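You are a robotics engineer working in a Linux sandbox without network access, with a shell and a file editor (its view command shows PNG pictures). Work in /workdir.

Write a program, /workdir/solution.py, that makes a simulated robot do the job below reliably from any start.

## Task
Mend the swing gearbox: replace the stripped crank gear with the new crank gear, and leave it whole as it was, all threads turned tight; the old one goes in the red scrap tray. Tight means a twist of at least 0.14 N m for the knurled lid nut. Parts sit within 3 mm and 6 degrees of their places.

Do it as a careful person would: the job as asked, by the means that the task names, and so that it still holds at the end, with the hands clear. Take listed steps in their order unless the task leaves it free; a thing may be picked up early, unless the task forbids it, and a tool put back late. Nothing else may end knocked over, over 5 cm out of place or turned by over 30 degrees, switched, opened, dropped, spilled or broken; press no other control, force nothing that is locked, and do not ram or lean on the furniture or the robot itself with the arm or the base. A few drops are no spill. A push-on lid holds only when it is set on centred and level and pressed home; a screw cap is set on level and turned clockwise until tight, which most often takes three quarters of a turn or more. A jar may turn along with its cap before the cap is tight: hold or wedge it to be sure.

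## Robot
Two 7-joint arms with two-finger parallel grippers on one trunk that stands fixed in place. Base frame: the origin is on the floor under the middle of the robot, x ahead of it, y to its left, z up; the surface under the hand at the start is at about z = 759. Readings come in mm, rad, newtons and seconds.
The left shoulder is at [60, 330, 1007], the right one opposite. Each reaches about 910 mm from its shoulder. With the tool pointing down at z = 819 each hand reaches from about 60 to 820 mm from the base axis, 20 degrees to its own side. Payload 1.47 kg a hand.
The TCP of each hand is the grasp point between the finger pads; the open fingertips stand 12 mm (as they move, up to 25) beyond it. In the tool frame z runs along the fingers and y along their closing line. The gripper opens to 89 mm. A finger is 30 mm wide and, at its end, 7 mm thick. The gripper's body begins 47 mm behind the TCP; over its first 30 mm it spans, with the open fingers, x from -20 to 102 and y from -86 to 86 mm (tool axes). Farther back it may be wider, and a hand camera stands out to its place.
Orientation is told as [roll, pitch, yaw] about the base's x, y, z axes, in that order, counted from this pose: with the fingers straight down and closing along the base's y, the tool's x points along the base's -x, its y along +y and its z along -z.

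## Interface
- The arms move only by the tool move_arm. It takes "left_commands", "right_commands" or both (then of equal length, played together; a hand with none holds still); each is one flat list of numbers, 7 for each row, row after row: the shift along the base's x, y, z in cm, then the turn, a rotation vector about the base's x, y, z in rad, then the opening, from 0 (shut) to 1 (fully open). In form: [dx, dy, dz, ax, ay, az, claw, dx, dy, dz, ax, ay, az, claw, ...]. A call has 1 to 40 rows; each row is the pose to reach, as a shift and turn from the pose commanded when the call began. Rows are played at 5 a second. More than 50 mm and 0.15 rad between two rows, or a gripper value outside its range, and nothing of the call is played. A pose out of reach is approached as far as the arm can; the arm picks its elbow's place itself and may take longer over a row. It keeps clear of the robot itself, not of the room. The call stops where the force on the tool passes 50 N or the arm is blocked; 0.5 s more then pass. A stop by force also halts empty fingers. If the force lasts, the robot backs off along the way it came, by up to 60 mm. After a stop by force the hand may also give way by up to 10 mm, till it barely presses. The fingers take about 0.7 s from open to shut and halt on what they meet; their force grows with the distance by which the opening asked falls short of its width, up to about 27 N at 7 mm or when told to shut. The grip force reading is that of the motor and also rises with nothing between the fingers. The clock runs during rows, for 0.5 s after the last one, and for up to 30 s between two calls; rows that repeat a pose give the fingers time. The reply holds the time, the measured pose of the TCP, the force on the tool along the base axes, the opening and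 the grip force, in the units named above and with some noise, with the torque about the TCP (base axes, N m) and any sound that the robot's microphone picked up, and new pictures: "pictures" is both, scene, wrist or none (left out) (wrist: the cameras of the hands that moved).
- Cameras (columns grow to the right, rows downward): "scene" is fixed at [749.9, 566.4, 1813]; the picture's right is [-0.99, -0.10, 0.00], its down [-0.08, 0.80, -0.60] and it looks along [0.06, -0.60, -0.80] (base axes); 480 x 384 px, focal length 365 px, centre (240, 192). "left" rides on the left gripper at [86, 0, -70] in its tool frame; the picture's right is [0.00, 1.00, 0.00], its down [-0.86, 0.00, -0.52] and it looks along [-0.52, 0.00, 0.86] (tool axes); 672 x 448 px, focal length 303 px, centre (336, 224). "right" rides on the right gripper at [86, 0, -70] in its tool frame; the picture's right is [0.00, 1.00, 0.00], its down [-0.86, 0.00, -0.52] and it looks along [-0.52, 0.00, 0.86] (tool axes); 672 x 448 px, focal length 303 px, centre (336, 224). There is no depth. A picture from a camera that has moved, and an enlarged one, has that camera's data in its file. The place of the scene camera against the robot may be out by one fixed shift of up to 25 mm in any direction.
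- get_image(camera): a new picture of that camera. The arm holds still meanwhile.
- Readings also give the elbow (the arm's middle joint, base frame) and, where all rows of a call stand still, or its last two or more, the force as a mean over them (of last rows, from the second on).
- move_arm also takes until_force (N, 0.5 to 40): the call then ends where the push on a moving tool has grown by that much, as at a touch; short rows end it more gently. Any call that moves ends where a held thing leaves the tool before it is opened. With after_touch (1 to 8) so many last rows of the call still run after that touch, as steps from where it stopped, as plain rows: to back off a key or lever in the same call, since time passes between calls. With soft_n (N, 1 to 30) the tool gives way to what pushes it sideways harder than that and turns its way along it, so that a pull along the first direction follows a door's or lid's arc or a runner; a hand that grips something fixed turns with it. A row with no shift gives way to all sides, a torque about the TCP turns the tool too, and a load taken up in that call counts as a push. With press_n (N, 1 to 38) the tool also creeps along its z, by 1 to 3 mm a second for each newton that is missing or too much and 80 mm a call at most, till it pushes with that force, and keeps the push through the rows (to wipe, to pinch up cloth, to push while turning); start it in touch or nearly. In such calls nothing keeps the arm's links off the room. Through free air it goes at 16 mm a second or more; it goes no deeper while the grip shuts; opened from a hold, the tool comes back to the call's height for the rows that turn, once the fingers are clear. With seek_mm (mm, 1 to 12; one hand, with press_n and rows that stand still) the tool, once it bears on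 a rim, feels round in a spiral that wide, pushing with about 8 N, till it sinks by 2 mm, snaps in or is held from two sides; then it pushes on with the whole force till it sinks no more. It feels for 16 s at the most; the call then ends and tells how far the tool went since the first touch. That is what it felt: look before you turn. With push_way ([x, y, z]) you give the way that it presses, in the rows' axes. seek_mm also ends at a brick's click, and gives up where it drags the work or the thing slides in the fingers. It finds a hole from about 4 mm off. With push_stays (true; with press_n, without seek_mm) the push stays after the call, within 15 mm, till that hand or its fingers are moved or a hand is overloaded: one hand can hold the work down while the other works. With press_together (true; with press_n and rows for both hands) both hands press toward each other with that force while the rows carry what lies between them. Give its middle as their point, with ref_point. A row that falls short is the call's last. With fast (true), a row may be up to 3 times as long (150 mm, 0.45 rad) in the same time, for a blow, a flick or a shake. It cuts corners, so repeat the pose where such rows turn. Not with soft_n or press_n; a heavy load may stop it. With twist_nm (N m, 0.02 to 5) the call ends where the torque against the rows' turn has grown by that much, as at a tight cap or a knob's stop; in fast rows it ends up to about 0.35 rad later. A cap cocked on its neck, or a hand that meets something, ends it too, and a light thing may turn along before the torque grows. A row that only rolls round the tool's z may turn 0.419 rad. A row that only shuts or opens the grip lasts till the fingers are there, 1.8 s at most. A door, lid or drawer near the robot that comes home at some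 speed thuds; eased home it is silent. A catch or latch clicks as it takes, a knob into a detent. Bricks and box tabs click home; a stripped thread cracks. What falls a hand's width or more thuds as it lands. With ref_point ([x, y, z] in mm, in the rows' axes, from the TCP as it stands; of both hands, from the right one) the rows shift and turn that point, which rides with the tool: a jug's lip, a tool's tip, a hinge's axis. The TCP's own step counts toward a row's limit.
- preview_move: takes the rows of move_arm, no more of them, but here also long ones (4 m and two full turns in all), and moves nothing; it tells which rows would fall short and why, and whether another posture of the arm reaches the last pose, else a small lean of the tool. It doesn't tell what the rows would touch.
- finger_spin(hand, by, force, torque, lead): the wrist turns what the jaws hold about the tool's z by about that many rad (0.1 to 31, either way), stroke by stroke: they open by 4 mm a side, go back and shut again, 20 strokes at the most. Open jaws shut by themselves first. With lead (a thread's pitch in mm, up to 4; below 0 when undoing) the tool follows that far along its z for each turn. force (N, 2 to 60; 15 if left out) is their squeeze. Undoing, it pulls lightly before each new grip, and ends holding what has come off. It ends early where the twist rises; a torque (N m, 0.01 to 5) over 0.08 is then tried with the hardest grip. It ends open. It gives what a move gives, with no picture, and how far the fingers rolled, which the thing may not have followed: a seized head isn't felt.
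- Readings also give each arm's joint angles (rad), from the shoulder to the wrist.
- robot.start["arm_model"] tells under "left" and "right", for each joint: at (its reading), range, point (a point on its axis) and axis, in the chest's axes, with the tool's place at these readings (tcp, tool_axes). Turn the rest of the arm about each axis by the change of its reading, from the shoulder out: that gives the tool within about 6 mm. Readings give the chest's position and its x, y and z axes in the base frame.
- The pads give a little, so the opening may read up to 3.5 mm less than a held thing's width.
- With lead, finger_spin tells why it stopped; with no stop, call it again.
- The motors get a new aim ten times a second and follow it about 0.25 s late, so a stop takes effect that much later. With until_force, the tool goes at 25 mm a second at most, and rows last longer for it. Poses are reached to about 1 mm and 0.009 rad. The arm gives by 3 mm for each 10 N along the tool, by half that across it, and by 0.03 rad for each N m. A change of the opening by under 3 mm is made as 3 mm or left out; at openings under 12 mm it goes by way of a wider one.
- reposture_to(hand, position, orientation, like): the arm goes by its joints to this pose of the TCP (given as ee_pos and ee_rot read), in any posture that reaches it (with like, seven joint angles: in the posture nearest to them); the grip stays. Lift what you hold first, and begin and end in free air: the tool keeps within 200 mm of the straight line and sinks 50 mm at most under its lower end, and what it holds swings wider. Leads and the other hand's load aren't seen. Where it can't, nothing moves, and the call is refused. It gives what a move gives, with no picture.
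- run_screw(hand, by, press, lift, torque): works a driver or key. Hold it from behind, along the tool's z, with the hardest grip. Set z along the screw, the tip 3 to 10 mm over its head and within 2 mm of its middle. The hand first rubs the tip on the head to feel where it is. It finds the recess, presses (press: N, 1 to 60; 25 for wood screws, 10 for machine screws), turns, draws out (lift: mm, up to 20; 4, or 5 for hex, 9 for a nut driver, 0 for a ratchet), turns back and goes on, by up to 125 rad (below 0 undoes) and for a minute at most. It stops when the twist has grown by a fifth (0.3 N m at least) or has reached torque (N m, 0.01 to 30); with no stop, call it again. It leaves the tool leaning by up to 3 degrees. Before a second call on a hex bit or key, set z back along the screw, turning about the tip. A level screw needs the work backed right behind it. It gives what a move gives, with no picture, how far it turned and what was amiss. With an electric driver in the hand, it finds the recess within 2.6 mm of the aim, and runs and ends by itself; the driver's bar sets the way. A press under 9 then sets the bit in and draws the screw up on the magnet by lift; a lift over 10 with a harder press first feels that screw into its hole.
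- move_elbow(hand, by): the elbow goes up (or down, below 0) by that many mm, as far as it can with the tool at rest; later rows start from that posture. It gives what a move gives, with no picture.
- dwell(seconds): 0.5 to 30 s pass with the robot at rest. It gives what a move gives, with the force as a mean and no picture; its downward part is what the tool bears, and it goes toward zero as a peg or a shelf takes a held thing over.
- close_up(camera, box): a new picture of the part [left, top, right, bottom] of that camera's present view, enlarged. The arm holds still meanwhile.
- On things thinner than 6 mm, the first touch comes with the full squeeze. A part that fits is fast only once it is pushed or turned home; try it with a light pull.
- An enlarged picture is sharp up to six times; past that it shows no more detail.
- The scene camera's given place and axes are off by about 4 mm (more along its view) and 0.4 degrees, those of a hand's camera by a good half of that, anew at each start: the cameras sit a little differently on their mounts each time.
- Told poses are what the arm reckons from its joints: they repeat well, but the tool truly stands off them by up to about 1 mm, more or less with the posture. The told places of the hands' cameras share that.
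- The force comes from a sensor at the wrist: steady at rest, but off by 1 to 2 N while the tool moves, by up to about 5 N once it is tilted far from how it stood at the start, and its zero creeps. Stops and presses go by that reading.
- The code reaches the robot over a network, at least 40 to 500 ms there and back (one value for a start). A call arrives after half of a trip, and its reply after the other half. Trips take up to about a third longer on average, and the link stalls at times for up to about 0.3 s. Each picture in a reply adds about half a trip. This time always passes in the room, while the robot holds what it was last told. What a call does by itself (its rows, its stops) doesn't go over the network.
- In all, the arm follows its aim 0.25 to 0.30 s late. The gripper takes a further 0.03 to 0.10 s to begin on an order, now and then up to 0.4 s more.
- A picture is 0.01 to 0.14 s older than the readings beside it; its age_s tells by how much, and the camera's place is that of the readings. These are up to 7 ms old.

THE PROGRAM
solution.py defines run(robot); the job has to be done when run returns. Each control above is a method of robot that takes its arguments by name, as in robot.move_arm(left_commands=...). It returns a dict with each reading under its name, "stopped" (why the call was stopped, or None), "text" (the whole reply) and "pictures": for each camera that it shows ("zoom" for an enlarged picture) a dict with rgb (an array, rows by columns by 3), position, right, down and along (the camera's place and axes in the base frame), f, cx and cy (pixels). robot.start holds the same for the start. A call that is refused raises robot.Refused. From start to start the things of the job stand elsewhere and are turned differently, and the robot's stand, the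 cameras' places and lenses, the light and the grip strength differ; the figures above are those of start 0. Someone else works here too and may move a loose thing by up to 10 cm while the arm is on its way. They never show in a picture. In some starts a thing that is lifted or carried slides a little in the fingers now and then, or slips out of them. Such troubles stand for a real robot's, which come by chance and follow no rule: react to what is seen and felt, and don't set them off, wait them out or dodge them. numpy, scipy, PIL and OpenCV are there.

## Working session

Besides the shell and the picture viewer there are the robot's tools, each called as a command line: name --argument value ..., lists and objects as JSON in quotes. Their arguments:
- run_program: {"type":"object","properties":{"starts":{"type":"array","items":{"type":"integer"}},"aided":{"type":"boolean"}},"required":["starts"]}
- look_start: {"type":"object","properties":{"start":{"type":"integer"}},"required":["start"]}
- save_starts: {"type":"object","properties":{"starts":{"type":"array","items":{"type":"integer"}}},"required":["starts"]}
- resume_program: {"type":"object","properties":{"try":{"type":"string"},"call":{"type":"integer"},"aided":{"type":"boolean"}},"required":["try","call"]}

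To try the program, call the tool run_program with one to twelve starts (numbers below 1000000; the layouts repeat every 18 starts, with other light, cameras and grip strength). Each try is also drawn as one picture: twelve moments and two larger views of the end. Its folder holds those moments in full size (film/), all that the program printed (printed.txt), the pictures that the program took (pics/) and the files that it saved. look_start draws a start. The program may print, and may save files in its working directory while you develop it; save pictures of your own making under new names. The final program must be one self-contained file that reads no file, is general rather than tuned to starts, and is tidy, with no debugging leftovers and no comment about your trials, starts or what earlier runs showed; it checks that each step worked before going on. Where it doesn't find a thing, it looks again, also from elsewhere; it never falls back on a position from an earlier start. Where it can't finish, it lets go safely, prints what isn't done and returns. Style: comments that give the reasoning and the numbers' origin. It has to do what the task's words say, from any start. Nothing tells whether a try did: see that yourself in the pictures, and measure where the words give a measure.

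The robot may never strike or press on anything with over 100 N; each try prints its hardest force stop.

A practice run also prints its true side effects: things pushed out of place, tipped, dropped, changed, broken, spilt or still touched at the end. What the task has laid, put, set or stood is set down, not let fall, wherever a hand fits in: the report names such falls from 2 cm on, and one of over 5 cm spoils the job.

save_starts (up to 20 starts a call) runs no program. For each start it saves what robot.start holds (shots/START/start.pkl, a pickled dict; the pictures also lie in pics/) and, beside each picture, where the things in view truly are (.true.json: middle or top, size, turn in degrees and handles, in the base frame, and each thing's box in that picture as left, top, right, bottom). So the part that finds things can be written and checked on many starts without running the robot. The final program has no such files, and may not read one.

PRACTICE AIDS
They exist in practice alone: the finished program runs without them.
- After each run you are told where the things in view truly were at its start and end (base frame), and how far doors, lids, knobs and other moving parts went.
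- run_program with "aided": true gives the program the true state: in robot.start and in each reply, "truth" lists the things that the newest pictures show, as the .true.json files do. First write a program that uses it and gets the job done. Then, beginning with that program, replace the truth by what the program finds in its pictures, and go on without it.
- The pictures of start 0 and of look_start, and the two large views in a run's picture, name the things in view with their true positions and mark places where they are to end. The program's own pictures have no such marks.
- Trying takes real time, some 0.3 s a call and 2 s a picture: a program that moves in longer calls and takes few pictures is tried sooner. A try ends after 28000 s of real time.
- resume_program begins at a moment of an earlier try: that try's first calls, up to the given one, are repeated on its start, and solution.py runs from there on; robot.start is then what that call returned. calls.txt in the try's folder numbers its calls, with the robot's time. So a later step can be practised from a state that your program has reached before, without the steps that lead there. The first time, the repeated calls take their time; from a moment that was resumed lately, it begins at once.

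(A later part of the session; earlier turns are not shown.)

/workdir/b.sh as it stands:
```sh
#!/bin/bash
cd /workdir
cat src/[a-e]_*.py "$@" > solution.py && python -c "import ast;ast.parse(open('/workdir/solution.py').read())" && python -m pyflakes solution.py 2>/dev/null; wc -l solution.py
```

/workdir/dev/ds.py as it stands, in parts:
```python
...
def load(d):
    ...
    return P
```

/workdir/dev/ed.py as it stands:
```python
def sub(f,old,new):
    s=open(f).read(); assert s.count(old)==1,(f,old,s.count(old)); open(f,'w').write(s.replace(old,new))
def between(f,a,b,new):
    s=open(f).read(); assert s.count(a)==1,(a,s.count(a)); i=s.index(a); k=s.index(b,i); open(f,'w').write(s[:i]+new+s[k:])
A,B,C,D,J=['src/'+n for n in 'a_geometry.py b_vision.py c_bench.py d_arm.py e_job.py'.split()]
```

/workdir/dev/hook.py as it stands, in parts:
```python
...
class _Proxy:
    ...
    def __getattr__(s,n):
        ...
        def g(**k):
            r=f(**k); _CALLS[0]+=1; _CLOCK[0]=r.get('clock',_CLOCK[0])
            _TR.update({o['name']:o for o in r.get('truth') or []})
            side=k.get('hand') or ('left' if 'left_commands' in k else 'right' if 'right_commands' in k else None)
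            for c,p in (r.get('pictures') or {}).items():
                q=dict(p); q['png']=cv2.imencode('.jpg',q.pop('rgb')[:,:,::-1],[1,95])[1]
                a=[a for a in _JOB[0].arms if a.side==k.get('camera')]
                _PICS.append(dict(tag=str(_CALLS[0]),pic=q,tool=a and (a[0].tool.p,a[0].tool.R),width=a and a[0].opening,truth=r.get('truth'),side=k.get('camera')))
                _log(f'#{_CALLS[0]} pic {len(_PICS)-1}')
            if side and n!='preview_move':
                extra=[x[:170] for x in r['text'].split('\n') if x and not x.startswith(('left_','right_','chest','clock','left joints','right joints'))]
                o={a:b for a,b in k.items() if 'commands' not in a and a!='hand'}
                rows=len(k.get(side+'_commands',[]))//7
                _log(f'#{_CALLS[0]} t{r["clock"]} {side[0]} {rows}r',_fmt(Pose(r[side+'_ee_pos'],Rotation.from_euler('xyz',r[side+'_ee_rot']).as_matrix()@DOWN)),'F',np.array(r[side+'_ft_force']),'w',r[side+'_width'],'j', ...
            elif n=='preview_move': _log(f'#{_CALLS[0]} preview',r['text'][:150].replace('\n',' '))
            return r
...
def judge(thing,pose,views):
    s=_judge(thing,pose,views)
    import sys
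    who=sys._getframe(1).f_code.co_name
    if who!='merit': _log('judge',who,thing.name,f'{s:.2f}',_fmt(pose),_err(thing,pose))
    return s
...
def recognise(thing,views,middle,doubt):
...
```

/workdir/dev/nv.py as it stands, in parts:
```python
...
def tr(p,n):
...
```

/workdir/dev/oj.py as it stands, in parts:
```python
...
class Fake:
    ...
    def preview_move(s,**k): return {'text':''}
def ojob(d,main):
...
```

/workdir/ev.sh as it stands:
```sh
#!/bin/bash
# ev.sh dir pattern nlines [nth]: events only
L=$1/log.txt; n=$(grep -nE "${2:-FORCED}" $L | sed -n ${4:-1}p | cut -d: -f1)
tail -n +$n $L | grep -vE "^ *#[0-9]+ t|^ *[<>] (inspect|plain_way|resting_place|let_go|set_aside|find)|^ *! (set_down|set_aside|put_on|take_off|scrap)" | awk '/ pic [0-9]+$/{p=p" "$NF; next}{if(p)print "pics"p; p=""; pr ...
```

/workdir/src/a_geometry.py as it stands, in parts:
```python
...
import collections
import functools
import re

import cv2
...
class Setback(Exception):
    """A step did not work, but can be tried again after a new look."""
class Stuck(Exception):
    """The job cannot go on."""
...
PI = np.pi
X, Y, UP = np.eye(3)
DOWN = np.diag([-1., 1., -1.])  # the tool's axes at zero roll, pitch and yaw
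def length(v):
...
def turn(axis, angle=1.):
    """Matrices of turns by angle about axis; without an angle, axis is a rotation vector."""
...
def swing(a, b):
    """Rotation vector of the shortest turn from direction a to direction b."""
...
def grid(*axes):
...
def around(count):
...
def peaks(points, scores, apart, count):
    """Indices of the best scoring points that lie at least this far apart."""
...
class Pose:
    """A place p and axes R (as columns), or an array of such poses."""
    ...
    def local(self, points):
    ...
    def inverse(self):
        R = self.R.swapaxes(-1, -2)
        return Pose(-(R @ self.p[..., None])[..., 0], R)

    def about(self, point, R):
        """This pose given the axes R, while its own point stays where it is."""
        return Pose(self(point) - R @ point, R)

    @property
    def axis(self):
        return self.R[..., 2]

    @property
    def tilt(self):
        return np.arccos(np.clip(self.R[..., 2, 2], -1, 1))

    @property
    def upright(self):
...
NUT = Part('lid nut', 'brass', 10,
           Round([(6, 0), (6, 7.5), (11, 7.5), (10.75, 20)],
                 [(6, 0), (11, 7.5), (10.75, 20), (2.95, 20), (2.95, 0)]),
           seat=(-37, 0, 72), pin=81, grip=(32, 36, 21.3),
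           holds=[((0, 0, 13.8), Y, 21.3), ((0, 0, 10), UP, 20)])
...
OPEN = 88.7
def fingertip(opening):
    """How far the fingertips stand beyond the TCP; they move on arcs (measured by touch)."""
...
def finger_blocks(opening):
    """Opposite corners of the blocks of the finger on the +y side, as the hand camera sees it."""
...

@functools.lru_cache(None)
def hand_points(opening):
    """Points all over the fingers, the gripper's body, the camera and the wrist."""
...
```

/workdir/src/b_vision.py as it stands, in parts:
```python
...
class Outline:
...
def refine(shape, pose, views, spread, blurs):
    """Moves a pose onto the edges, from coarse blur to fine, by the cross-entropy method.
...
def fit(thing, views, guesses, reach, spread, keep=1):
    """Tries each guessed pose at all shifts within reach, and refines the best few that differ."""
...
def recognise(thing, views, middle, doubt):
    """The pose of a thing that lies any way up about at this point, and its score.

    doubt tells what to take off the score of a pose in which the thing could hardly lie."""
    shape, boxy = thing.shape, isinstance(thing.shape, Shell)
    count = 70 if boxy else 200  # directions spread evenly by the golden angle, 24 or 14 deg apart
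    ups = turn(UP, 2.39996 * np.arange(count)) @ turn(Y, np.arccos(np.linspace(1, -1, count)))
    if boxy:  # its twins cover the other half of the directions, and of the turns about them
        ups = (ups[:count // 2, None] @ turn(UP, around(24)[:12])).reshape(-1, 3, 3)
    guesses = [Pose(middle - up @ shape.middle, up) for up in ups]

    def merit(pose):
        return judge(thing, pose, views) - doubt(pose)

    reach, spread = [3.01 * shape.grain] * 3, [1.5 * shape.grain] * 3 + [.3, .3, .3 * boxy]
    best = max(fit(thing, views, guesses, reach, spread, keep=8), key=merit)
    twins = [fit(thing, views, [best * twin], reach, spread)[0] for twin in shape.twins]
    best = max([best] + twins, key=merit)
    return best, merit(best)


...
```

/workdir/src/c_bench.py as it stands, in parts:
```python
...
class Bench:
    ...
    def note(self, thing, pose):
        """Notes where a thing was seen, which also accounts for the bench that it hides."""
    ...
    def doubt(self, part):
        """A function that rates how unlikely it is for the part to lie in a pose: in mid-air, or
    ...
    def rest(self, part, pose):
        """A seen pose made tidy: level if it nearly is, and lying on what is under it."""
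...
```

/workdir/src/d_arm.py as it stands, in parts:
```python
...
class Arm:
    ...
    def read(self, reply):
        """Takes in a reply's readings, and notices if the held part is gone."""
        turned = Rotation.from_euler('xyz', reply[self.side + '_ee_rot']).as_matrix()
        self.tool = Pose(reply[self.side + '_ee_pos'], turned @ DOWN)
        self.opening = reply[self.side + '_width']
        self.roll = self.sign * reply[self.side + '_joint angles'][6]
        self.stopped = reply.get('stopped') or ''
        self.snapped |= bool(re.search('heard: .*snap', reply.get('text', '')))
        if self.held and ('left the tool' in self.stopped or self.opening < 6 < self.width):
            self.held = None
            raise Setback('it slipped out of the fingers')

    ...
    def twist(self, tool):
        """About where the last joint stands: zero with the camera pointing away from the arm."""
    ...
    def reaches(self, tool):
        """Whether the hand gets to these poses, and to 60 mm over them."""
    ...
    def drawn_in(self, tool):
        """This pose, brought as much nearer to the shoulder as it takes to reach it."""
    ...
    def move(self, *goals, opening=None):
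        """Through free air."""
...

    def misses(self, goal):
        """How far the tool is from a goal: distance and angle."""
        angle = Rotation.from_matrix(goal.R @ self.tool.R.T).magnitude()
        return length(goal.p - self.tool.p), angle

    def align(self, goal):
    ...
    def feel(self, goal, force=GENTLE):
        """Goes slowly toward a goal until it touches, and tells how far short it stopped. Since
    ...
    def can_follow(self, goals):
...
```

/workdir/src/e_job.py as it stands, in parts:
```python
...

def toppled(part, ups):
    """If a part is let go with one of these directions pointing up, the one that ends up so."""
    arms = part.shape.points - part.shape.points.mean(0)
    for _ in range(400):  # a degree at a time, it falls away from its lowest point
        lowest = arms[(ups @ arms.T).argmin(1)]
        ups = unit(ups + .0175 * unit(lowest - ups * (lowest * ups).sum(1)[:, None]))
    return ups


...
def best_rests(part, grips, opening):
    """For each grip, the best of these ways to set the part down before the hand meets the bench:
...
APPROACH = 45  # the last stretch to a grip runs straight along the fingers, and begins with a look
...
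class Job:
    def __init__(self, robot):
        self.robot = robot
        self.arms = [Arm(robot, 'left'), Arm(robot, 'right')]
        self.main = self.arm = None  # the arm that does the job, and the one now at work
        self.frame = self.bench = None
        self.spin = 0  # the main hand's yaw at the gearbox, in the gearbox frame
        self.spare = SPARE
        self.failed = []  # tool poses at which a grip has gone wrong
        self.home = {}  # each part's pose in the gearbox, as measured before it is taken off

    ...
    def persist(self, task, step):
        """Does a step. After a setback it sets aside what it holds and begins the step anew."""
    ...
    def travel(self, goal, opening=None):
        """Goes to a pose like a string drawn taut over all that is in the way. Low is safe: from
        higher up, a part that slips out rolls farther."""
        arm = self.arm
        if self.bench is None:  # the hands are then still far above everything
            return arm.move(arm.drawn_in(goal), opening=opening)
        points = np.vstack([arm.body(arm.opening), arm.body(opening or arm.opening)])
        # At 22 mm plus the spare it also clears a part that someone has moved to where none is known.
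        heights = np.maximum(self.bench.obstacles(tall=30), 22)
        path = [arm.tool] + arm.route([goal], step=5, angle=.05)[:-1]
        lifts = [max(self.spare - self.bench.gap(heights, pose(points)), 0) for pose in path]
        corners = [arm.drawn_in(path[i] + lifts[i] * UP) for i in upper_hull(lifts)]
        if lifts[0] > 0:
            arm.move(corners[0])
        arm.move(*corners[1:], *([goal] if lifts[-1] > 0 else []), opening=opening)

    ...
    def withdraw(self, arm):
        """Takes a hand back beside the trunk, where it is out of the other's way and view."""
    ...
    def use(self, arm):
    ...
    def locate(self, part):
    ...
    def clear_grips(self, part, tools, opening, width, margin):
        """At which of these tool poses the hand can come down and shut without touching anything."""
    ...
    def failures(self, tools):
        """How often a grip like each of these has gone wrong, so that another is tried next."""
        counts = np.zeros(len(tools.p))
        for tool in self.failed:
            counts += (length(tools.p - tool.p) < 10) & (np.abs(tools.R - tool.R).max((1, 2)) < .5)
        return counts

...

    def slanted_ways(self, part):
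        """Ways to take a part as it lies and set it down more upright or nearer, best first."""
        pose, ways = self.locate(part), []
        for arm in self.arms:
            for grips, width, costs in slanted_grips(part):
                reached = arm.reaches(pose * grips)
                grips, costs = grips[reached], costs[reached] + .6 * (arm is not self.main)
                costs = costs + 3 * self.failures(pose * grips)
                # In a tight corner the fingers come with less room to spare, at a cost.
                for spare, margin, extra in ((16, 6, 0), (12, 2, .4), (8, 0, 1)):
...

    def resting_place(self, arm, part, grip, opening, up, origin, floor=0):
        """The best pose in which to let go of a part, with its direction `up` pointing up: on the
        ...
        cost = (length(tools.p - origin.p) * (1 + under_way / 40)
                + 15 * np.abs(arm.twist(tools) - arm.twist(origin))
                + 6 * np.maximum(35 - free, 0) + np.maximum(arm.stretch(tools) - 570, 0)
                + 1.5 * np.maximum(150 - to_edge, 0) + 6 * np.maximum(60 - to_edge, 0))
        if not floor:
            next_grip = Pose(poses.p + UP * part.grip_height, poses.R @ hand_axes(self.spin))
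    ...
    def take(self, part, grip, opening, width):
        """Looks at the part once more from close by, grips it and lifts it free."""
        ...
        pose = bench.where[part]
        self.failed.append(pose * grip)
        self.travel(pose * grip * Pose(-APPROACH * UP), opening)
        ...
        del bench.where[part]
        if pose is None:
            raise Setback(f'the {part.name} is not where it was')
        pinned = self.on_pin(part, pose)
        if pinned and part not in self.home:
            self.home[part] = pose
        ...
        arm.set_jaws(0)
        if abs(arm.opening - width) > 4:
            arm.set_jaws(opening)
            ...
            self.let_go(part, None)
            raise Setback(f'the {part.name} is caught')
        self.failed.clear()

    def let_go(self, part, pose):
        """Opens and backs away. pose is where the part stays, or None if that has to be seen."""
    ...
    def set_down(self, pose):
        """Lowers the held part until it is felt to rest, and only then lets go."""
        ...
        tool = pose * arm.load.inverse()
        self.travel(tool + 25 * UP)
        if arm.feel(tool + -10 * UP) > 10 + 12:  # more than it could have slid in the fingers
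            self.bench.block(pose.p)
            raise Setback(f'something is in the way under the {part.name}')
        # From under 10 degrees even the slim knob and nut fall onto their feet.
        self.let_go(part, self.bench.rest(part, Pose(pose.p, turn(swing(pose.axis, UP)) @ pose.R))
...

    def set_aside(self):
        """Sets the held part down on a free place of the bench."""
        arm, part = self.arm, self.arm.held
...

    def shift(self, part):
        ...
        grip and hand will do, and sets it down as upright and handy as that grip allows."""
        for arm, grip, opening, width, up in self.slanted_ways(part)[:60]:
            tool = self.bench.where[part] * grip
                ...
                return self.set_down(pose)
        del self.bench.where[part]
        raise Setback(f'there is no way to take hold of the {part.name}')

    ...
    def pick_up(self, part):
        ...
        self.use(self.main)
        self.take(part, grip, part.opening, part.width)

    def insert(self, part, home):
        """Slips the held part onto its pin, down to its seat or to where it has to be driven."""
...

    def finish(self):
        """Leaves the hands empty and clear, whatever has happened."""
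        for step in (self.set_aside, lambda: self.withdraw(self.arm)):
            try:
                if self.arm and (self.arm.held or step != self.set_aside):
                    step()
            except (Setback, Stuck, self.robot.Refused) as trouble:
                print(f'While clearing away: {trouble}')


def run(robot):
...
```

```bash
cd /workdir && tail -40 runs/039_start9/log.txt | cut -c1-260; echo; tail -20 runs/039_start9/printed.txt | cut -c1-260; echo; tail -30 runs/039_start6/log.txt | cut -c1-260
```

```text
 ! set_down Setback('the arm was stopped: out of reach')
! set_aside Setback('the arm was stopped: out of reach')
> set_aside 
 > resting_place left lid <[-41.   26.9 -19.2] hd 0 tilt 60.1> 18 [-0.87  0.    0.5 ] <[553.4 131.4 864.2] yaw 25 lean 56> 
 < resting_place <[588.  116.1 800.5] hd 15 tilt 60.0> 0.1s 
 > set_down <[588.  116.1 800.5] hd 15 tilt 60.0> 
  #342 t951.9 l 12r <[553.4 131.4 864.2] yaw 25 lean 56> F [ 0.2 -0.2 -0.9] w 0.0 j [ 1.96  0.64 -3.07]  ["left hand out of reach, approached as far as the arm can: row 1 (row 1: the arm would meet the robot's body; short by 3.0 mm and 0.087 rad)"]
 ! set_down Setback('the arm was stopped: out of reach')
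! set_aside Setback('the arm was stopped: out of reach')
> set_aside 
 > resting_place left lid <[-41.   26.9 -19.2] hd 0 tilt 60.1> 18 [-0.87  0.    0.5 ] <[553.4 131.4 864.2] yaw 25 lean 56> 
 < resting_place <[588.  116.1 800.5] hd 15 tilt 60.0> 0.1s 
 > set_down <[588.  116.1 800.5] hd 15 tilt 60.0> 
  #343 t953.0 l 12r <[553.4 131.4 864.2] yaw 25 lean 56> F [ 0.3 -0.2 -0.9] w 0.0 j [ 1.96  0.64 -3.07]  ["left hand out of reach, approached as far as the arm can: row 1 (row 1: the arm would meet the robot's body; short by 3.0 mm and 0.087 rad)"]
 ! set_down Setback('the arm was stopped: out of reach')
! set_aside Setback('the arm was stopped: out of reach')
> set_aside 
 > resting_place left lid <[-41.   26.9 -19.2] hd 0 tilt 60.1> 18 [-0.87  0.    0.5 ] <[553.4 131.4 864.2] yaw 25 lean 56> 
 < resting_place <[588.  116.1 800.5] hd 15 tilt 60.0> 0.1s 
 > set_down <[588.  116.1 800.5] hd 15 tilt 60.0> 
  #344 t954.0 l 12r <[553.4 131.4 864.2] yaw 25 lean 56> F [ 0.4 -0.2 -0.9] w 0.0 j [ 1.96  0.64 -3.07]  ["left hand out of reach, approached as far as the arm can: row 1 (row 1: the arm would meet the robot's body; short by 3.0 mm and 0.087 rad)"]
 ! set_down Setback('the arm was stopped: out of reach')
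! set_aside Setback('the arm was stopped: out of reach')
> set_aside 
 > resting_place left lid <[-41.   26.9 -19.2] hd 0 tilt 60.1> 18 [-0.87  0.    0.5 ] <[553.4 131.4 864.2] yaw 25 lean 56> 
 < resting_place <[588.  116.1 800.5] hd 15 tilt 60.0> 0.1s 
 > set_down <[588.  116.1 800.5] hd 15 tilt 60.0> 
  #345 t955.0 l 12r <[553.4 131.4 864.1] yaw 25 lean 56> F [ 0.3 -0.2 -0.7] w 0.0 j [ 1.96  0.64 -3.07]  ["left hand out of reach, approached as far as the arm can: row 1 (row 1: the arm would meet the robot's body; short by 3.0 mm and 0.087 rad)"]
 ! set_down Setback('the arm was stopped: out of reach')
! set_aside Setback('the arm was stopped: out of reach')
> set_aside 
 > resting_place left lid <[-41.   26.9 -19.2] hd 0 tilt 60.1> 18 [-0.87  0.    0.5 ] <[553.4 131.4 864.1] yaw 25 lean 56> 
 < resting_place <[588.  116.1 800.5] hd 15 tilt 60.0> 0.1s 
 > set_down <[588.  116.1 800.5] hd 15 tilt 60.0> 
  #346 t956.4 l 14r <[553.4 131.4 864.2] yaw 25 lean 56> F [ 0.2 -0.2 -0.9] w 0.0 j [ 1.96  0.64 -3.07]  ["left hand out of reach, approached as far as the arm can: row 3 (row 3: the arm would meet the robot's body; short by 3.0 mm and 0.087 rad)"]
 ! set_down Setback('the arm was stopped: out of reach')
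! set_aside Setback('the arm was stopped: out of reach')
> withdraw left 
 #347 t957.3 l 21r <[553.4 131.4 864.1] yaw 25 lean 56> F [ 0.3 -0.2 -0.9] w 82.8 j [ 1.96  0.64 -3.07]  ["left hand out of reach, approached as far as the arm can: row 1 (row 1: the arm would meet the robot's body; short by 24.0 mm and 0.07 rad)"]
! withdraw Setback('the arm was stopped: out of reach')

pull the knob off: dropped
unscrew the lid nut: it slipped out of the fingers
lift the lid off: dropped; dropped; dropped; the arm was stopped: out of reach; the arm was stopped: out of reach; the arm was stopped: out of reach; the arm was stopped: out of reach; the arm was stopped: out of reach; the arm was stopped: out of reach; the a
Giving up: too often. Not done: lift the lid off; lift the worm wheel out; put the stripped gear into the scrap tray; fit the new crank gear; fit the worm wheel; fit the lid; screw the lid nut tight; push the knob home.
While clearing away: the arm was stopped: out of reach
While clearing away: the arm was stopped: out of reach
calls 347 clock 957.3 cpu 209

  #370 pic 163
  #371 t1239.0 l 17r <[ 598.3 -105.9  916.6] yaw -98 lean 0> F [-0.4  1.1 -0.5] w 89.0 j [-0.42  1.46  2.25]  
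  #372 pic 164
  recognise lid nut [ 599.53 -105.89  817.  ] 0.12 <[ 604.6 -100.8  819.3] hd 88 tilt 102.9> ERR [ -10.35 -177.55   48.04]
  #373 t1248.4 l 2r <[632.3 -99.1 916.8] yaw -97 lean 6> F [-0.5  0.9 -0.3] w 89.0 j [-0.43  1.31  2.25]  
  #374 pic 165
  #375 t1253.0 l 17r <[ 631.9 -100.9  916.9] yaw 143 lean 6> F [-0.3  1.  -0.4] w 89.0 j [-0.7   1.4   0.24]  
  #376 pic 166
  #377 t1257.6 l 17r <[ 632.2 -100.   916.3] yaw 23 lean 6> F [-0.3  1.1 -0.6] w 89.0 j [-0.89  1.45 -1.82]  
  #378 pic 167
  recognise lid nut [ 639.53 -105.89  832.  ] 0.08 <[ 644.  -114.5  832. ] yaw -14 lean 30> ERR [  33.95 -181.41   54.38]
  #379 t1269.0 l 11r <[ 585.5 -107.5 1035.6] yaw 91 lean 17> F [-0.3  1.  -0.3] w 89.0 j [-0.7   1.23 -0.53]  
  #380 pic 168
  #381 t1271.2 l 5r <[ 568.6   35.7 1048.8] yaw 91 lean 0> F [-0.1  1.2 -0.6] w 89.0 j [-0.55  1.57 -0.73]  
  #382 pic 169
  #383 t1281.6 l 13r <[ 489.1   -5.3 1049.2] yaw 1 lean 0> F [-0.2  0.9 -0.3] w 89.0 j [-0.69  1.58 -2.02]  
  #384 pic 170
  #385 t1288.0 l 26r <[ 691.6   35.3 1036.3] yaw -179 lean 17> F [-0.3  1.1 -0.4] w 89.0 j [-0.52  1.19  0.69]  
  #386 pic 171
  #387 t1290.2 l 5r <[ 604.7  186.8 1048.7] yaw -179 lean 0> F [-0.1  1.  -0.4] w 89.0 j [-0.31  1.46  0.47]  
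  #388 pic 172
  #389 t1296.3 l 25r <[ 512.1 -163.9 1047.4] yaw 1 lean 6> F [-0.1  1.1 -0.3] w 89.0 j [-0.85  1.67 -2.02]  
  #390 pic 173
 < find None 47.9s 
 > plain_way lid nut 
 > shift lid nut 
 ! shift Setback('there is no way to take hold of the lid nut')
! take_off Setback('there is no way to take hold of the lid nut')
> withdraw left 
 #391 t1313.2 l 16r <[ 249.9  419.9 1096.8] yaw 91 lean 0> F [-0.4  1.  -0.5] w 89.0 j [-0.58  2.1  -0.93]  
```

```bash
cd /workdir && grep -n "out of reach" runs/039_start9/log.txt | head -2 | cut -c1-100; n=$(grep -n "out of reach" runs/039_start9/log.txt | head -1 | cut -d: -f1); sed -n "$((n-32)),$((n+14))p" runs/039_start9/log.txt | cut -c1-330; python - <<'E'
import pickle
s=pickle.load(open('/workdir/shots/9/start.pkl','rb'))
import pprint; pprint.pprint(s['arm_model']['left'],width=200)
E
```

```text
556:   #339 t948.8 l 21r <[553.4 131.5 864.2] yaw 25 lean 56> F [ 0.3 -0.2 -0.9] w 0.0 j [ 1.96  0.6
557:  ! set_down Setback('the arm was stopped: out of reach')
   #318 pic 81
   #319 t890.0 l 4r <[ 593.7 -112.7 1035.5] yaw -90 lean 17> F [ 0.6 -0.2 -0.6] w 88.8 j [1.31 1.54 1.79]  
   #320 pic 82
   #321 t893.9 l 7r <[675.2  74.3 926.7] yaw -82 lean 0> F [ 0.4 -0.4 -0.6] w 88.8 j [1.22 1.69 1.67]  
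   #322 pic 83
   #323 t898.1 l 17r <[674.9  73.2 927.3] yaw 157 lean 0> F [ 0.2  0.1 -0.6] w 88.8 j [ 1.08  1.62 -0.41]  
   #324 pic 84
   #325 t902.1 l 16r <[674.4  73.6 926.4] yaw 37 lean 0> F [ 0.6 -0.2 -0.9] w 88.8 j [ 0.89  1.53 -2.46]  
   #326 pic 85
   recognise lid [674.29  81.72 766.9 ] 1.26 <[662.9  95.4 776.1] yaw 121 lean 7> ERR [2.03 1.86 1.12]
  < find None 17.0s 
 < plain_way None 17.0s 
 > shift lid 
  > resting_place left lid <[-40.1  26.8 -18.8] hd 0 tilt 60.0> 18 [-0.87  0.    0.5 ] <[621.3 117.  800.3] yaw 125 lean 60> 
  < resting_place <[588.  116.1 800.5] hd 15 tilt 60.0> 0.1s 
  #327 preview every row is in reach
  > take lid <[-40.1  26.8 -18.8] hd 0 tilt 60.0> 18 2.40 
   #328 t924.5 l 20r <[603. 152. 823.] yaw 125 lean 60> F [ 0.2 -0.6 -0.5] w 18.7 j [ 1.98  1.29 -2.23]  
   > inspect lid <[662.9  95.4 778.3] yaw 121 lean 7> [8,8,0] [2,2,0.90,0.06,0.06,0.05] 
    #329 pic 86
    judge inspect lid 1.33 <[665.   97.8 777.7] yaw 121 lean 9> ERR [3.84 4.68 2.82]
   < inspect <[665.   97.8 777.7] yaw 121 lean 9> 0.4s ERR [3.84 4.68 2.82]
   #330 t926.0 l 2r <[613.9 141.1 819. ] yaw 126 lean 57> F [ 0.3 -0.4 -0.6] w 18.7 j [ 1.96  1.23 -2.15]  
   #331 t927.5 l 4r <[613.  141.2 819.2] yaw 126 lean 57> F [ 0.2 -0.2 -0.7] w 18.7 j [ 1.96  1.24 -2.15]  
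   #332 t928.9 l 4r <[613.  142.1 818.3] yaw 126 lean 57> F [ 0.5 -0.4 -0.7] w 18.7 j [ 1.95  1.23 -2.15]  
   #333 t930.4 l 4r <[614.  140.3 818.7] yaw 126 lean 57> F [ 0.5 -0.2 -0.6] w 18.7 j [ 1.95  1.23 -2.15]  
   #334 t933.2 l 11r <[624.4 119.5 802.6] yaw 126 lean 57> F [ 0.4 -0.3 -0.7] w 18.7 j [ 2.01  1.22 -2.14] {'until_force': 5} 
   #335 t934.6 l 3r <[624.6 119.7 802.8] yaw 126 lean 57> F [ 0.4 -0.5 -0.9] w 0.0 j [ 2.01  1.22 -2.14]  
   #336 t936.3 l 5r <[624.8 119.2 812.9] yaw 126 lean 57> F [ 0.4 -0.3 -1.3] w 0.0 j [ 1.99  1.21 -2.13] {'until_force': 16} 
  > set_down <[588.  116.1 800.5] hd 15 tilt 60.0> 
   #337 t937.5 l 3r <[624.  119.5 840.3] yaw 126 lean 57> F [ 0.5 -0.3 -1. ] w 0.0 j [ 1.93  1.19 -2.09]  
   #338 t946.2 l 40r <[556.5 130.5 864.5] yaw 30 lean 54> F [ 0.4 -0.2 -0.9] w 0.0 j [ 1.99  0.68 -3.03]  
   #339 t948.8 l 21r <[553.4 131.5 864.2] yaw 25 lean 56> F [ 0.3 -0.2 -0.9] w 0.0 j [ 1.96  0.64 -3.07]  ["left hand out of reach, approached as far as the arm can: row 10 (row 10: the arm would meet the robot's body; short by 3.0 mm and 0.087 rad)"]
  ! set_down Setback('the arm was stopped: out of reach')
 ! shift Setback('the arm was stopped: out of reach')
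! take_off Setback('the arm was stopped: out of reach')
> set_aside 
 > resting_place left lid <[-41.   26.9 -19.2] hd 0 tilt 60.1> 18 [-0.87  0.    0.5 ] <[553.4 131.5 864.2] yaw 25 lean 56> 
 < resting_place <[588.  116.1 800.5] hd 15 tilt 60.0> 0.1s 
 > set_down <[588.  116.1 800.5] hd 15 tilt 60.0> 
  #340 t949.9 l 12r <[553.4 131.4 864.2] yaw 25 lean 56> F [ 0.3 -0.2 -0.8] w 0.0 j [ 1.96  0.64 -3.07]  ["left hand out of reach, approached as far as the arm can: row 1 (row 1: the arm would meet the robot's body; short by 3.0 mm and 0.087 rad)"]
 ! set_down Setback('the arm was stopped: out of reach')
! set_aside Setback('the arm was stopped: out of reach')
> set_aside 
 > resting_place left lid <[-41.   26.9 -19.2] hd 0 tilt 60.1> 18 [-0.87  0.    0.5 ] <[553.4 131.4 864.2] yaw 25 lean 56> 
 < resting_place <[588.  116.1 800.5] hd 15 tilt 60.0> 0.1s 
 > set_down <[588.  116.1 800.5] hd 15 tilt 60.0> 
{'at': [0.89029, -0.30561, -0.22707, 1.93627, -0.06685, 1.5022, -2.46144],
 'axis': [[0.0, 0.0, -1.0], [0.7772, 0.6292, 0.0], [0.1893, -0.2338, -0.9537], [0.6221, 0.78, -0.0677], [-0.7772, 0.6257, 0.0671], [0.6271, 0.779, -0.0011], [-0.0004, 0.0018, 1.0]],
 'point': [[60.0, 330.0, 0.0], [60.0, 330.0, 0.0], [4.5, 398.5, 279.4], [44.4, 368.0, 294.8], [317.9, 154.6, 349.0], [317.9, 154.6, 349.0], [377.2, 106.7, 252.1]],
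 'range': [[-3.05433, 3.05433], [-2.02458, 2.05949], [-3.05433, 3.05433], [-0.05236, 3.15905], [-3.05433, 3.05433], [-1.65806, 3.10669], [-3.05433, 3.05433]],
 'slides': [False, False, False, False, False, False, False],
 'tcp': [377.2, 106.5, 102.3],
 'tool_axes': [[-1.0, -0.0023, -0.0004], [-0.0023, 1.0, -0.0018], [0.0004, -0.0018, -1.0]]}
```

```bash
cd /workdir && sed -n '325,342p' runs/039_start9/calls.txt | cut -c1-140; cp solution.py /tmp/solution_keep.py; cat > solution.py <<'E'
import numpy as np
from scipy.spatial.transform import Rotation
def show(tag,r):
    print(tag,r['left_ee_pos'],r['left_ee_rot'],r['left_joint angles'],'elbow',r['left_elbow'],[x[:200] for x in r.get('text','').split('\n') if 'reach' in x or 'elbow ' in x or 'short' in x])
def run(robot):
    show('start',robot.start)
    print(robot.preview_move(left_commands=[0,0,2,0,0,0,0, 0,0,4,0,0,0,0])['text'])
    print(robot.preview_move(left_commands=[0,0,0,0,0,.1,0, 0,0,0,0,0,.2,0])['text'])
    print(robot.preview_move(left_commands=[0,0,0,0,0,-.1,0, 0,0,0,0,0,-.2,0])['text'])
    r=robot.move_arm(left_commands=sum([[0,0,0,0,0,.1*i,0] for i in range(1,11)],[])); show('back',r)
    r=robot.move_elbow(hand='left',by=200); show('elbow up',r)
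    r=robot.move_elbow(hand='left',by=200); show('elbow up',r)
    r=robot.move_arm(left_commands=sum([[0,0,0,0,0,-.1*i,0] for i in range(1,14)],[])); show('again',r)
E
```

```text
325 902.1 s move_arm
326 902.2 s close_up
327 919.8 s preview_move
328 924.5 s move_arm
329 924.5 s close_up
330 926.0 s move_arm
331 927.5 s move_arm
332 928.9 s move_arm
333 930.4 s move_arm
334 933.2 s move_arm
335 934.6 s move_arm
336 936.3 s move_arm
337 937.5 s move_arm
338 946.2 s move_arm
339 948.8 s move_arm
340 949.9 s move_arm
341 950.9 s move_arm
342 951.9 s move_arm
```

resume_program --try "039_start9" --call 339 --aided true

```text
start 9: the program ran to its end; ended at 958 s after 7 calls; force stops 0; side effects: none; picture: runs/040_start9/film.png
truly, at the start (base frame, mm): new crank gear middle [589.0, 42.0, 772.0], turned 131.0 degrees; gearbox lid middle [660.0, -92.0, 823.0], turned -90.0 degrees; knurled lid nut middle [660.0, -55.0, 841.0], turned -90.0 degrees; swing knob middle [658.0, -113.0, 847.0], turned -90.0 degrees; swing scrap top [563.0, -89.0, 763.0], turned 180.0 degrees; red scrap tray middle [563.0, -89.0, 771.0], turned 180.0 degrees
truly, at the end (base frame, mm): new crank gear middle [589.0, 42.0, 772.0], turned 131.0 degrees; worm wheel middle [658.0, -113.0, 812.0], turned -90.0 degrees; gearbox lid middle [660.0, 93.0, 767.0], turned -59.0 degrees; knurled lid nut middle [672.0, 18.0, 769.0], turned -119.0 degrees; swing knob middle [570.0, -188.0, 773.0], turned 180.0 degrees; stripped crank gear middle [658.0, -86.0, 812.0], turned -90.0 degrees; swing scrap top [563.0, -89.0, 763.0], turned 180.0 degrees; red scrap tray middle [563.0, -89.0, 771.0], turned 180.0 degrees
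truly, parts that move: press ram slides from 0 (shut) to 44 (open) mm: -0 at the start, -0 to -0 on the way, -0 at the end
start [553.3, 131.5, 864.4] [-0.375, -0.921, 0.621] [2.091, 1.754, -1.435, 2.361, 1.958, 0.642, -3.067] elbow [-37.9, 54.9, 946.9] ["left hand out of reach, approached as far as the arm can: row 10 (row 10: the arm would meet the robot's body; short by 3.0 mm and 0.087 rad)"]
left hand would fall short: row 1, 2 (row 1: the arm would meet the robot's body; short by 20.0 mm and 0.0 rad; another posture of the arm reaches the last pose)
every row is in reach
left hand would fall short: row 1, 2 (row 1: the arm would meet the robot's body; short by 0.0 mm and 0.105 rad; another posture of the arm reaches the last pose)
back [553.4, 131.2, 864.8] [-0.38, -0.92, 1.628] [1.756, 1.737, -1.637, 1.772, 0.812, 1.292, -1.616] elbow [58.0, 36.1, 962.0] []
elbow up [552.9, 131.5, 864.4] [-0.38, -0.92, 1.627] [1.583, 0.925, -1.079, 1.826, -0.185, 1.038, -0.963] elbow [103.1, 80.1, 1162.8] []
elbow up [553.5, 130.3, 865.3] [-0.38, -0.92, 1.627] [1.114, 0.613, -0.464, 1.78, -0.71, 1.229, -0.625] elbow [172.1, 154.9, 1220.1] ['left hand out of reach, approached as far as the arm can: row 1']
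again [553.3, 131.0, 864.5] [-0.384, -0.922, 0.333] [0.965, 0.187, -0.553, 2.328, -2.58, 0.333, -0.017] elbow [138.9, 265.0, 1287.0] []
```

```bash
cd /workdir && cat > /tmp/e.py <<'E'
exec(open('dev/ed.py').read())
# 1. merit per view
sub(B,'''    def merit(pose):
        return judge(thing, pose, views) - doubt(pose)
''','''    def merit(pose):
        """The views disagree by about a millimetre, so each judges the pose nudged to suit it."""
        nudged = (refine(shape, pose, [view], [1.5] * 3 + [0] * 3, (.6, .3)) for view in views)
        return np.mean([judge(thing, near, [view]) for near, view in zip(nudged, views)]) - doubt(pose)
''')
sub(B,'''    best = max(fit(thing, views, guesses, reach, spread, keep=8), key=merit)
    twins = [fit(thing, views, [best * twin], reach, spread)[0] for twin in shape.twins]
    best = max([best] + twins, key=merit)
    return best, merit(best)
''','''    merits = {pose: merit(pose) for pose in fit(thing, views, guesses, reach, spread, keep=8)}
    best = max(merits, key=merits.get)
    for twin in shape.twins:
        pose, = fit(thing, views, [best * twin], reach, spread)
        merits[pose] = merit(pose)
    return max(merits.items(), key=lambda pair: pair[1])
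''')
# elbow
sub(D,'''        self.stopped = reply.get('stopped') or \'\'
''','''        self.elbow = reply[self.side + '_elbow'][2] - self.shoulder[2]
        self.stopped = reply.get('stopped') or \'\'
''')
sub(D,'''    def misses(self, goal):''','''    def unwind(self):
        """Leaning the hand can swing the elbow down and in, until the trunk blocks the arm."""
        if self.elbow < 60:
            self.read(self.robot.move_elbow(hand=self.side, by=200))

    def misses(self, goal):''')
sub(J,'''            return arm.move(arm.drawn_in(goal), opening=opening)
''','''            return arm.move(arm.drawn_in(goal), opening=opening)
        arm.unwind()
''')
# 2. loose holds
between(J,'''@functools.lru_cache(None)
def slanted_grips''','def toppled','''def grips_on(part, point, closing, width):
    """All tool poses (in the part's frame) that put the pads on a hold without fouling the rest
    of the part, their width, and a cost for being shallow, thin or off centre."""
    spins = around(16)[:8] if isinstance(part.shape, Round) and closing is Y else [0]
    square = turn(swing(Y, closing)) @ DOWN
    spin, slant, flip, aside, depth = grid(spins, around(48), [0, PI],
                                           [0, -6, 6, -11, 11], [14, 9, 5, 3]).T
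    axes = turn(UP, spin) @ turn(closing, slant) @ square @ turn(UP, flip)
    grips = Pose(point, axes) * Pose(np.stack([-aside, 0 * aside, depth - fingertip(width)], 1))
    x, y, z = np.moveaxis(grips.inverse()(part.shape.points[::3]), -1, 0)
    fouled = z < -35  # the gripper's body begins at z = -47
    for corner in finger_blocks(width + 16)[:, 1] + 2:
        fouled |= (np.abs(x) < corner[0]) & (np.abs(y) < corner[1]) & (z < corner[2]) \\
            & (np.abs(y) > width / 2 + 2)
    clear = ~fouled.any(1)
    cost = (aside / 13) ** 2 + (2.6 / depth) ** 2 + .3 * (width < 6)
    return grips[clear], width, cost[clear]


@functools.lru_cache(None)
def firm_grips(part):
    return [grips_on(part, *hold) for hold in part.holds]


def loose_grips(part, pose):
    """Grips across a part in any level direction. It settles between the pads as it likes, but
    they get it out of a corner where the firm ones don't fit in."""
    middle, found = part.shape.middle, []
    for closing in turn(UP, around(24)[:12] + .01) @ X @ pose.R:
        extent = (part.shape.points - middle) @ closing
        if np.ptp(extent) < OPEN - 16:
            point = middle + closing * (extent.max() + extent.min()) / 2
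            found.append(grips_on(part, point, closing, np.ptp(extent)))
    return found


''')
between(J,'    def slanted_ways(self, part):','    def resting_place','''    def slanted_ways(self, part, choices):
        """Ways to take a part as it lies and set it down more upright or nearer, best first."""
        pose, ways = self.locate(part), []
        for arm, (grips, width, costs) in itertools.product(self.arms, choices):
            failures = self.failures(pose * grips)
            costs = costs + .6 * (arm is not self.main) + 3 * failures
            left = arm.reaches(pose * grips) & (failures < 2)
            # In a tight corner the fingers come with less room to spare, at a cost.
            for spare, margin, extra in ((16, 6, 0), (12, 2, .4), (8, 0, 1)):
                grips, costs, opening = grips[left], costs[left], round(width + spare)
                clear = self.clear_grips(part, pose * grips, opening, width, margin)
                if clear.any():
                    ups, cost = best_rests(part, grips[clear], opening)
                    cost += costs[clear] + extra + (PI - (pose * grips[clear]).tilt) ** 2 / 2
                    ways += [(cost[i], arm, grips[clear][i], opening, width, ups[i])
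                             for i in peaks(grips[clear].R.reshape(-1, 9), -cost, .25, 12)]
                left = ~clear
        return [way[1:] for way in sorted(ways, key=lambda way: way[0])[:60]]

''')
sub(A,'import functools\n','import functools\nimport itertools\n')
between(J,'''        for arm, grip, opening, width, up in self.slanted_ways(part)[:60]:''','''        del self.bench.where[part]
        raise Setback(f'there is no way''','''        lying = self.locate(part)
        ways = (way for grips in (firm_grips, lambda part: loose_grips(part, lying))
                for way in self.slanted_ways(part, grips(part)))
        for arm, grip, opening, width, up in ways:
            tool = lying * grip
            pose = self.resting_place(arm, part, grip, opening, up, tool)
            if pose is None:
                continue
            self.use(arm)
            end = pose * grip
            if arm.can_follow([tool * Pose(-APPROACH * UP), tool, tool + 60 * UP, end + 60 * UP, end]):
                self.take(part, grip, opening, width)
                return self.set_down(pose)
''')
sub(J,'if abs(arm.opening - width) > 4:','if abs(arm.opening - width) > max(4, .3 * width):')
# 3. memory
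sub(J,'''            raise Setback(f'the {part.name} is caught')
        self.failed.clear()
''','''            raise Setback(f'the {part.name} is caught')
''')
sub(J,'''        self.take(part, grip, part.opening, part.width)
''','''        self.take(part, grip, part.opening, part.width)
        self.tried, self.dead_ends = [], []
''')
sub(J,'''        self.failed = []  # tool poses at which a grip has gone wrong
''','''        self.tried = []  # tool poses of the grips since a part was last picked up properly
        self.dead_ends = []  # and those at which one could not be set down
''')
sub(J,'self.failed.append(pose * grip)','self.tried.append(pose * grip)')
sub(J,'''        """How often a grip like each of these has gone wrong, so that another is tried next."""
        counts = np.zeros(len(tools.p))
        for tool in self.failed:
            counts += (length(tools.p - tool.p) < 10) & (np.abs(tools.R - tool.R).max((1, 2)) < .5)
''','''        """How often a grip like each of these has been in vain, so that another is tried next."""
        counts = np.zeros(len(tools.p))
        for tool in self.tried:
            counts += (length(tools.p - tool.p) < 10) & (tools.angle_to(tool) < .5)
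''')
sub(A,'''    @property
    def axis(self):''','''    def angle_to(self, other):
        return np.arccos(np.clip(((self.R * other.R).sum((-1, -2)) - 1) / 2, -1, 1))

    @property
    def axis(self):''')
sub(D,'''        angle = Rotation.from_matrix(goal.R @ self.tool.R.T).magnitude()
        return length(goal.p - self.tool.p), angle
''','''        return length(goal.p - self.tool.p), goal.angle_to(self.tool)
''')
sub(J,'''                + 15 * np.abs(arm.twist(tools) - arm.twist(origin))
''','''                + 15 * np.abs(arm.twist(tools) - arm.twist(origin))
                + 30 * tools.angle_to(origin) * (PI - tools.tilt)  # leant, it turns with the whole arm
                + 200 * sum(tools.angle_to(tool) < .3 for tool in self.dead_ends)
''')
sub(J,'''        self.travel(tool + 25 * UP)
        if arm.feel''','''        self.dead_ends.append(tool)
        self.travel(tool + 25 * UP)
        if arm.feel''')
sub(J,'''        # From under 10 degrees even''','''        self.dead_ends.pop()
        # From under 10 degrees even''')
sub(J,'''        """Sets the held part down on a free place of the bench."""''','''        """Sets the held part down on a free place of the bench, or else on whatever is under it."""''')
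sub(J,'''        if pose is None:
            raise Stuck(f'there is no room to set the {part.name} down')
        self.set_down(pose)
''','''        if pose is not None and len(self.dead_ends) < 4:
            return self.set_down(pose)
        self.dead_ends = []
        arm.feel(arm.tool + UP * (self.bench.level - arm.tool.p[2]))
        self.let_go(part, None)
''')
between(J,'    def finish(self):','def run(robot)','''    def finish(self):
        """Leaves the hands empty and clear, whatever has happened."""
        try:
            if self.arm:
                self.persist('take the hand clear', lambda: self.withdraw(self.arm))
        except (Stuck, self.robot.Refused) as trouble:
            print(f'The hand is not clear: {trouble}.')


''')
E
python /tmp/e.py && sed -i "s/'j',np.array(r\[side+'_joint angles'\]\[4:\])/'j',np.array(r[side+'_joint angles'][4:]),'e',round(r[side+'_elbow'][2]-1007)/; s/if who!='merit'/if who not in ('merit','<listcomp>')/" dev/hook.py && ./b.sh dev/hook.py && cat dev/hv.py && ./ev.sh runs/039_start6 "FORCED DROP lid nut" 30
```

```text
1779 solution.py
exec(open('dev/nv.py').read())
def hload(d):
    P=load(d); S=pickle.load(open(d+'/state.pkl','rb'))
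    def vw(i):
        p=P[i]; w,s=S['cal'][p['side']]
        return View(p['pic'],w,Pose(*p['tool']),p['width'],s)
    return P,vw,Pose(*S['frame'])
FORCED DROP lid nut [-44.45 6.32 124.9 ]
> take_off lid nut 
pics 45 46 47 48 49 50
recognise lid nut [612.03 64.11 772. ] 0.81 <[620.9 69. 763.3] hd 162 tilt 58.2> ERR [-2.32 -0.13 -0.47]
pics 51 52 53
recognise lid nut [ 639.53 -105.89 832. ] 0.06 <[ 651.3 -113.9 820.6] hd 178 tilt 33.3> ERR [ 30.83 -181.76 59.94]
pics 54 55 56
recognise lid nut [612.03 64.11 772. ] 0.79 <[620.9 69.1 763.4] hd -167 tilt 58.1> ERR [-2.23 -0.21 -0.3 ]
pics 57 58 59 60 61
recognise lid nut [599.53 11.61 767. ] -0.03 <[580.6 6.3 766.8] hd -175 tilt 77.0> ERR [-24.61 -60.98 0.02]
pics 62 63 64 65
> shift lid nut 
! shift Setback('there is no way to take hold of the lid nut')
> take_off lid nut 
pics 66 67 68 69 70 71
recognise lid nut [612.03 64.11 772. ] 0.79 <[620.8 69. 763.3] hd 163 tilt 56.8> ERR [-2.25 -0.1 -0.26]
pics 72 73 74
recognise lid nut [ 639.53 -105.89 832. ] 0.09 <[ 651.9 -114.4 822.6] hd 145 tilt 47.2> ERR [ 29.55 -181.76 60.43]
pics 75 76 77
recognise lid nut [ 599.53 -105.89 817. ] 0.11 <[ 604.4 -100.8 819.4] hd 88 tilt 103.0> ERR [ -10.42 -177.54 48.12]
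pics 78 79 80 81 82 83
> shift lid nut 
! shift Setback('there is no way to take hold of the lid nut')
> take_off lid nut 
pics 84 85 86 87 88 89
recognise lid nut [612.03 64.11 772. ] 0.77 <[622. 69.9 761.9] hd 162 tilt 59.4> ERR [-1.29 0.6 -2. ]
pics 90 91 92
recognise lid nut [ 639.53 -105.89 832. ] 0.10 <[ 644.2 -114.5 832.2] yaw -14 lean 30> ERR [ 34.18 -181.53 54.49]
pics 93 94 95
recognise lid nut [ 599.53 -105.89 817. ] 0.13 <[ 604.7 -101. 820.2] hd 88 tilt 102.7> ERR [ -10.27 -177.8 49. ]
```

```bash
cd /workdir && cat > /tmp/e.py <<'E'
exec(open('dev/ed.py').read())
between(J,'''        lying = self.locate(part)
        ways = (way''','''        del self.bench.where[part]
        raise Setback(f'there is no way''','''        lying = self.locate(part)
        for choices in (firm_grips(part), loose_grips(part, lying)):
            for arm, grip, opening, width, up in self.slanted_ways(part, choices):
                start = lying * grip
                pose = self.resting_place(arm, part, grip, opening, up, start)
                if pose is None:
                    continue
                self.use(arm)
                end = pose * grip
                if arm.can_follow([start * Pose(-APPROACH * UP), start, start + 60 * UP, end + 60 * UP, end]):
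                    self.take(part, grip, opening, width)
                    return self.set_down(pose)
''')
between(J,'''    middle, found = part.shape.middle, []''','def toppled','''    middle = part.shape.middle
    for closing in turn(UP, around(24)[:12] + .01) @ X @ pose.R:
        extent = (part.shape.points - middle) @ closing
        if np.ptp(extent) < OPEN - 16:
            point = middle + closing * (extent.max() + extent.min()) / 2
            yield grips_on(part, point, closing, np.ptp(extent))


''')
E
python /tmp/e.py && ./b.sh dev/hook.py && cat > /tmp/d.py <<'E'
exec(open('dev/oj.py').read())
def show(j,part,n=5):
  for ch in (firm_grips(part),loose_grips(part,j.bench.where[part])):
    t=time.time(); W=j.slanted_ways(part,ch); print(len(W),round(time.time()-t,1))
    for arm,g,o,w,up in W[:n]:
        tool=j.bench.where[part]*g; t=time.time(); r=j.resting_place(arm,part,g,o,up,tool)
        print(' ',arm.side,g.p,'w',round(w,1),o,'tilt',round(np.degrees(np.arccos(up[2]))),'lean',round(np.degrees(PI-tool.tilt)),r and (j.frame.local(r.p).round(),round(np.degrees(PI-(r*g).tilt))),round(time.time()-t,1))
E
cat > /tmp/d1.py <<'E'
exec(open('/tmp/d.py').read())
j,P,vw,F=ojob('runs/039_start6','left')
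views=[vw(i) for i in (48,49,50)]
t=time.time();p,s=recognise(NUT,views,np.array([612.03,64.11,772.]),j.bench.doubt(NUT)); print(p.p,np.degrees(p.tilt),s,time.time()-t, p(NUT.shape.middle)-tr(P[50],'nut')['centre'])
j.bench.note(NUT,j.bench.rest(NUT,p)); show(j,NUT)
E
head -20 dev/nv.py; python /tmp/d1.py
```

```text
1777 solution.py
import sys,glob,time,json,pickle; sys.path.insert(0,'dev')
from ds import load; from mont import mont
import os
for f in sorted(glob.glob('src/[a-z]_*.py')): exec(compile(open(f).read(),f,'exec'))
np.set_printoptions(suppress=True,precision=2,linewidth=200)
PARTS=dict(knob=KNOB,nut=NUT,lid=LID,wheel=WHEEL,old=OLD_GEAR,new=NEW_GEAR,tray=TRAY)
NAMES=dict(knob='swing knob',nut='knurled lid nut',lid='gearbox lid',wheel='worm wheel',old='stripped crank gear',new='new crank gear',tray='red scrap tray')
def tool_of(pos,rot): return Pose(pos,Rotation.from_euler('xyz',rot).as_matrix()@DOWN)
def tool(p): return tool_of(p['pos'],p['rot'])
def tr(p,n):
    o=[o for o in p['truth'] if o['name']==NAMES[n]]; return o[0] if o else None
def truth(p,n):
    o=tr(p,n)
    return o and Pose(np.array(o['centre'])-PARTS[n].shape.middle,turn(UP,np.radians(o['yaw'])))
RUNS=sorted(glob.glob('runs/02[34]_*'))
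def setup(d):
    P=load(d); C=[p for p in P if p['tag']=='survey']
    shift=camera_shift([p['pic'] for p in C],tool(C[0])); white=bench_colour(C[0]['pic']['rgb'])
    return P,(lambda p:View(p['pic'],white,tool(p),p['width'],shift)),shift
def draw(v,items,tag='',gam=.6):
[621.51  69.36 762.28] 58.52719776698339 1.176206693491256 7.484170436859131 [-1.77  0.28 -1.5 ]
0 1.1
60 2.3
  left [-13.32   5.61  19.46] w 25.8 42 tilt 60 lean 1 (array([-100.,   50.,    6.]), 2) 0.2
  left [-13.11  -0.38  19.51] w 25.8 38 tilt 60 lean 1 (array([-112.,   74.,    6.]), 2) 0.1
  left [-17.15   2.82  21.89] w 25.8 42 tilt 60 lean 9 (array([-112.,   74.,    6.]), 9) 0.1
  left [-14.99  10.57  20.34] w 25.8 42 tilt 60 lean 14 (array([-108.,   72.,    6.]), 14) 0.2
  left [-12.53   5.11  20.75] w 25.9 38 tilt 60 lean 1 (array([-100.,   50.,    6.]), 2) 0.1
```

```bash
cd /workdir && ./b.sh dev/hook.py dev/drophook.py
```

```text
1811 solution.py
```

run_program --starts '[6]' --aided true

```text
start 6: the program ran to its end; ended at 1262 s after 414 calls; force stops 0; side effects: none; picture: runs/041_start6/film.png
truly, at the start (base frame, mm): new crank gear middle [515.0, 15.0, 772.0], turned -98.0 degrees; gearbox lid middle [610.0, -42.0, 823.0], turned -90.0 degrees; knurled lid nut middle [610.0, -5.0, 841.0], turned -90.0 degrees; swing knob middle [608.0, -63.0, 847.0], turned -90.0 degrees; swing scrap top [604.0, 146.0, 763.0], turned -51.0 degrees; red scrap tray middle [604.0, 146.0, 771.0], turned -51.0 degrees
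truly, at the end (base frame, mm): gearbox lid middle [610.0, -43.0, 823.0], turned -90.0 degrees; knurled lid nut middle [610.0, -5.0, 841.0], turned 25.0 degrees; swing knob middle [608.0, -63.0, 847.0], turned 144.0 degrees; stripped crank gear middle [601.0, 151.0, 776.0], turned -87.0 degrees; swing scrap top [604.0, 146.0, 763.0], turned -51.0 degrees
truly, parts that move: press ram slides from 0 (shut) to 44 (open) mm: -0 at the start, -0 to -0 on the way, -0 at the end
pull the knob off: dropped
unscrew the lid nut: dropped
lift the worm wheel out: dropped
put the stripped gear into the scrap tray: dropped
fit the new crank gear: dropped
push the knob home: dropped
The gearbox is mended.
calls 414 clock 1262.4 cpu 152
```

```bash
cd /workdir && ./ev.sh runs/041_start6 "FORCED DROP lid nut" 24; grep -oE " e -?[0-9]+" runs/041_start6/log.txt | awk '{print int($2/25)*25}' | sort -n | uniq -c; grep -c "'by': 200" runs/041_start6/log.txt
```

```text
FORCED DROP lid nut [-44.47 5.86 124.8 ]
> take_off lid nut 
pics 25 26 27 28 29 30
recognise lid nut [609.87 -2.81 836.9 ] 1.50 <[609.1 -6.1 833.3] hd -150 tilt 2.2> ERR [-0.5 -0.94 -0.72]
> take lid nut <[ 0. 0. 32.] yaw 0 lean 0> 36 21.30 
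pics 31
judge inspect lid nut 1.24 <[609.8 -7.2 830.9] hd -90 tilt 0.0> ERR [-0.18 -2.19 -3.1 ]
> set_down <[676.2 71. 758.9] hd -105 tilt 0.0> 
< take_off None 14.1s 
> take_off lid 
> take lid <[ 0. 0. 26.] yaw 0 lean 0> 72 56 
pics 32
judge inspect lid 1.56 <[609.5 -42.2 814.9] hd -90 tilt 0.0> ERR [-0.51 -0.22 -0.1 ]
> set_down <[736.4 118.8 758.9] hd -75 tilt 0.0> 
> take_off worm wheel 
> take worm wheel <[ 0. 0. 42.5] yaw 0 lean 0> 28 13 
pics 33
judge inspect worm wheel 1.25 <[607.8 -62.8 798.9] hd -90 tilt 0.0> ERR [-0.24 0.23 -0.1 ]
> set_down <[ 519.6 -144.5 758.9] hd -90 tilt 0.0> 
FORCED DROP worm wheel [102.33 -90. 77. ]
> take_off worm wheel 
pics 34 35 36 37 38 39
recognise worm wheel [ 523.62 -151.81 766.9 ] 1.68 <[ 518.4 -146.3 757.8] hd -13 tilt 2.4> ERR [-2. -0.69 -1.19]
< take_off None 13.3s 
      1 50
     10 75
      7 100
      9 125
     85 150
    103 175
     23 200
     48 225
     29 250
0
```

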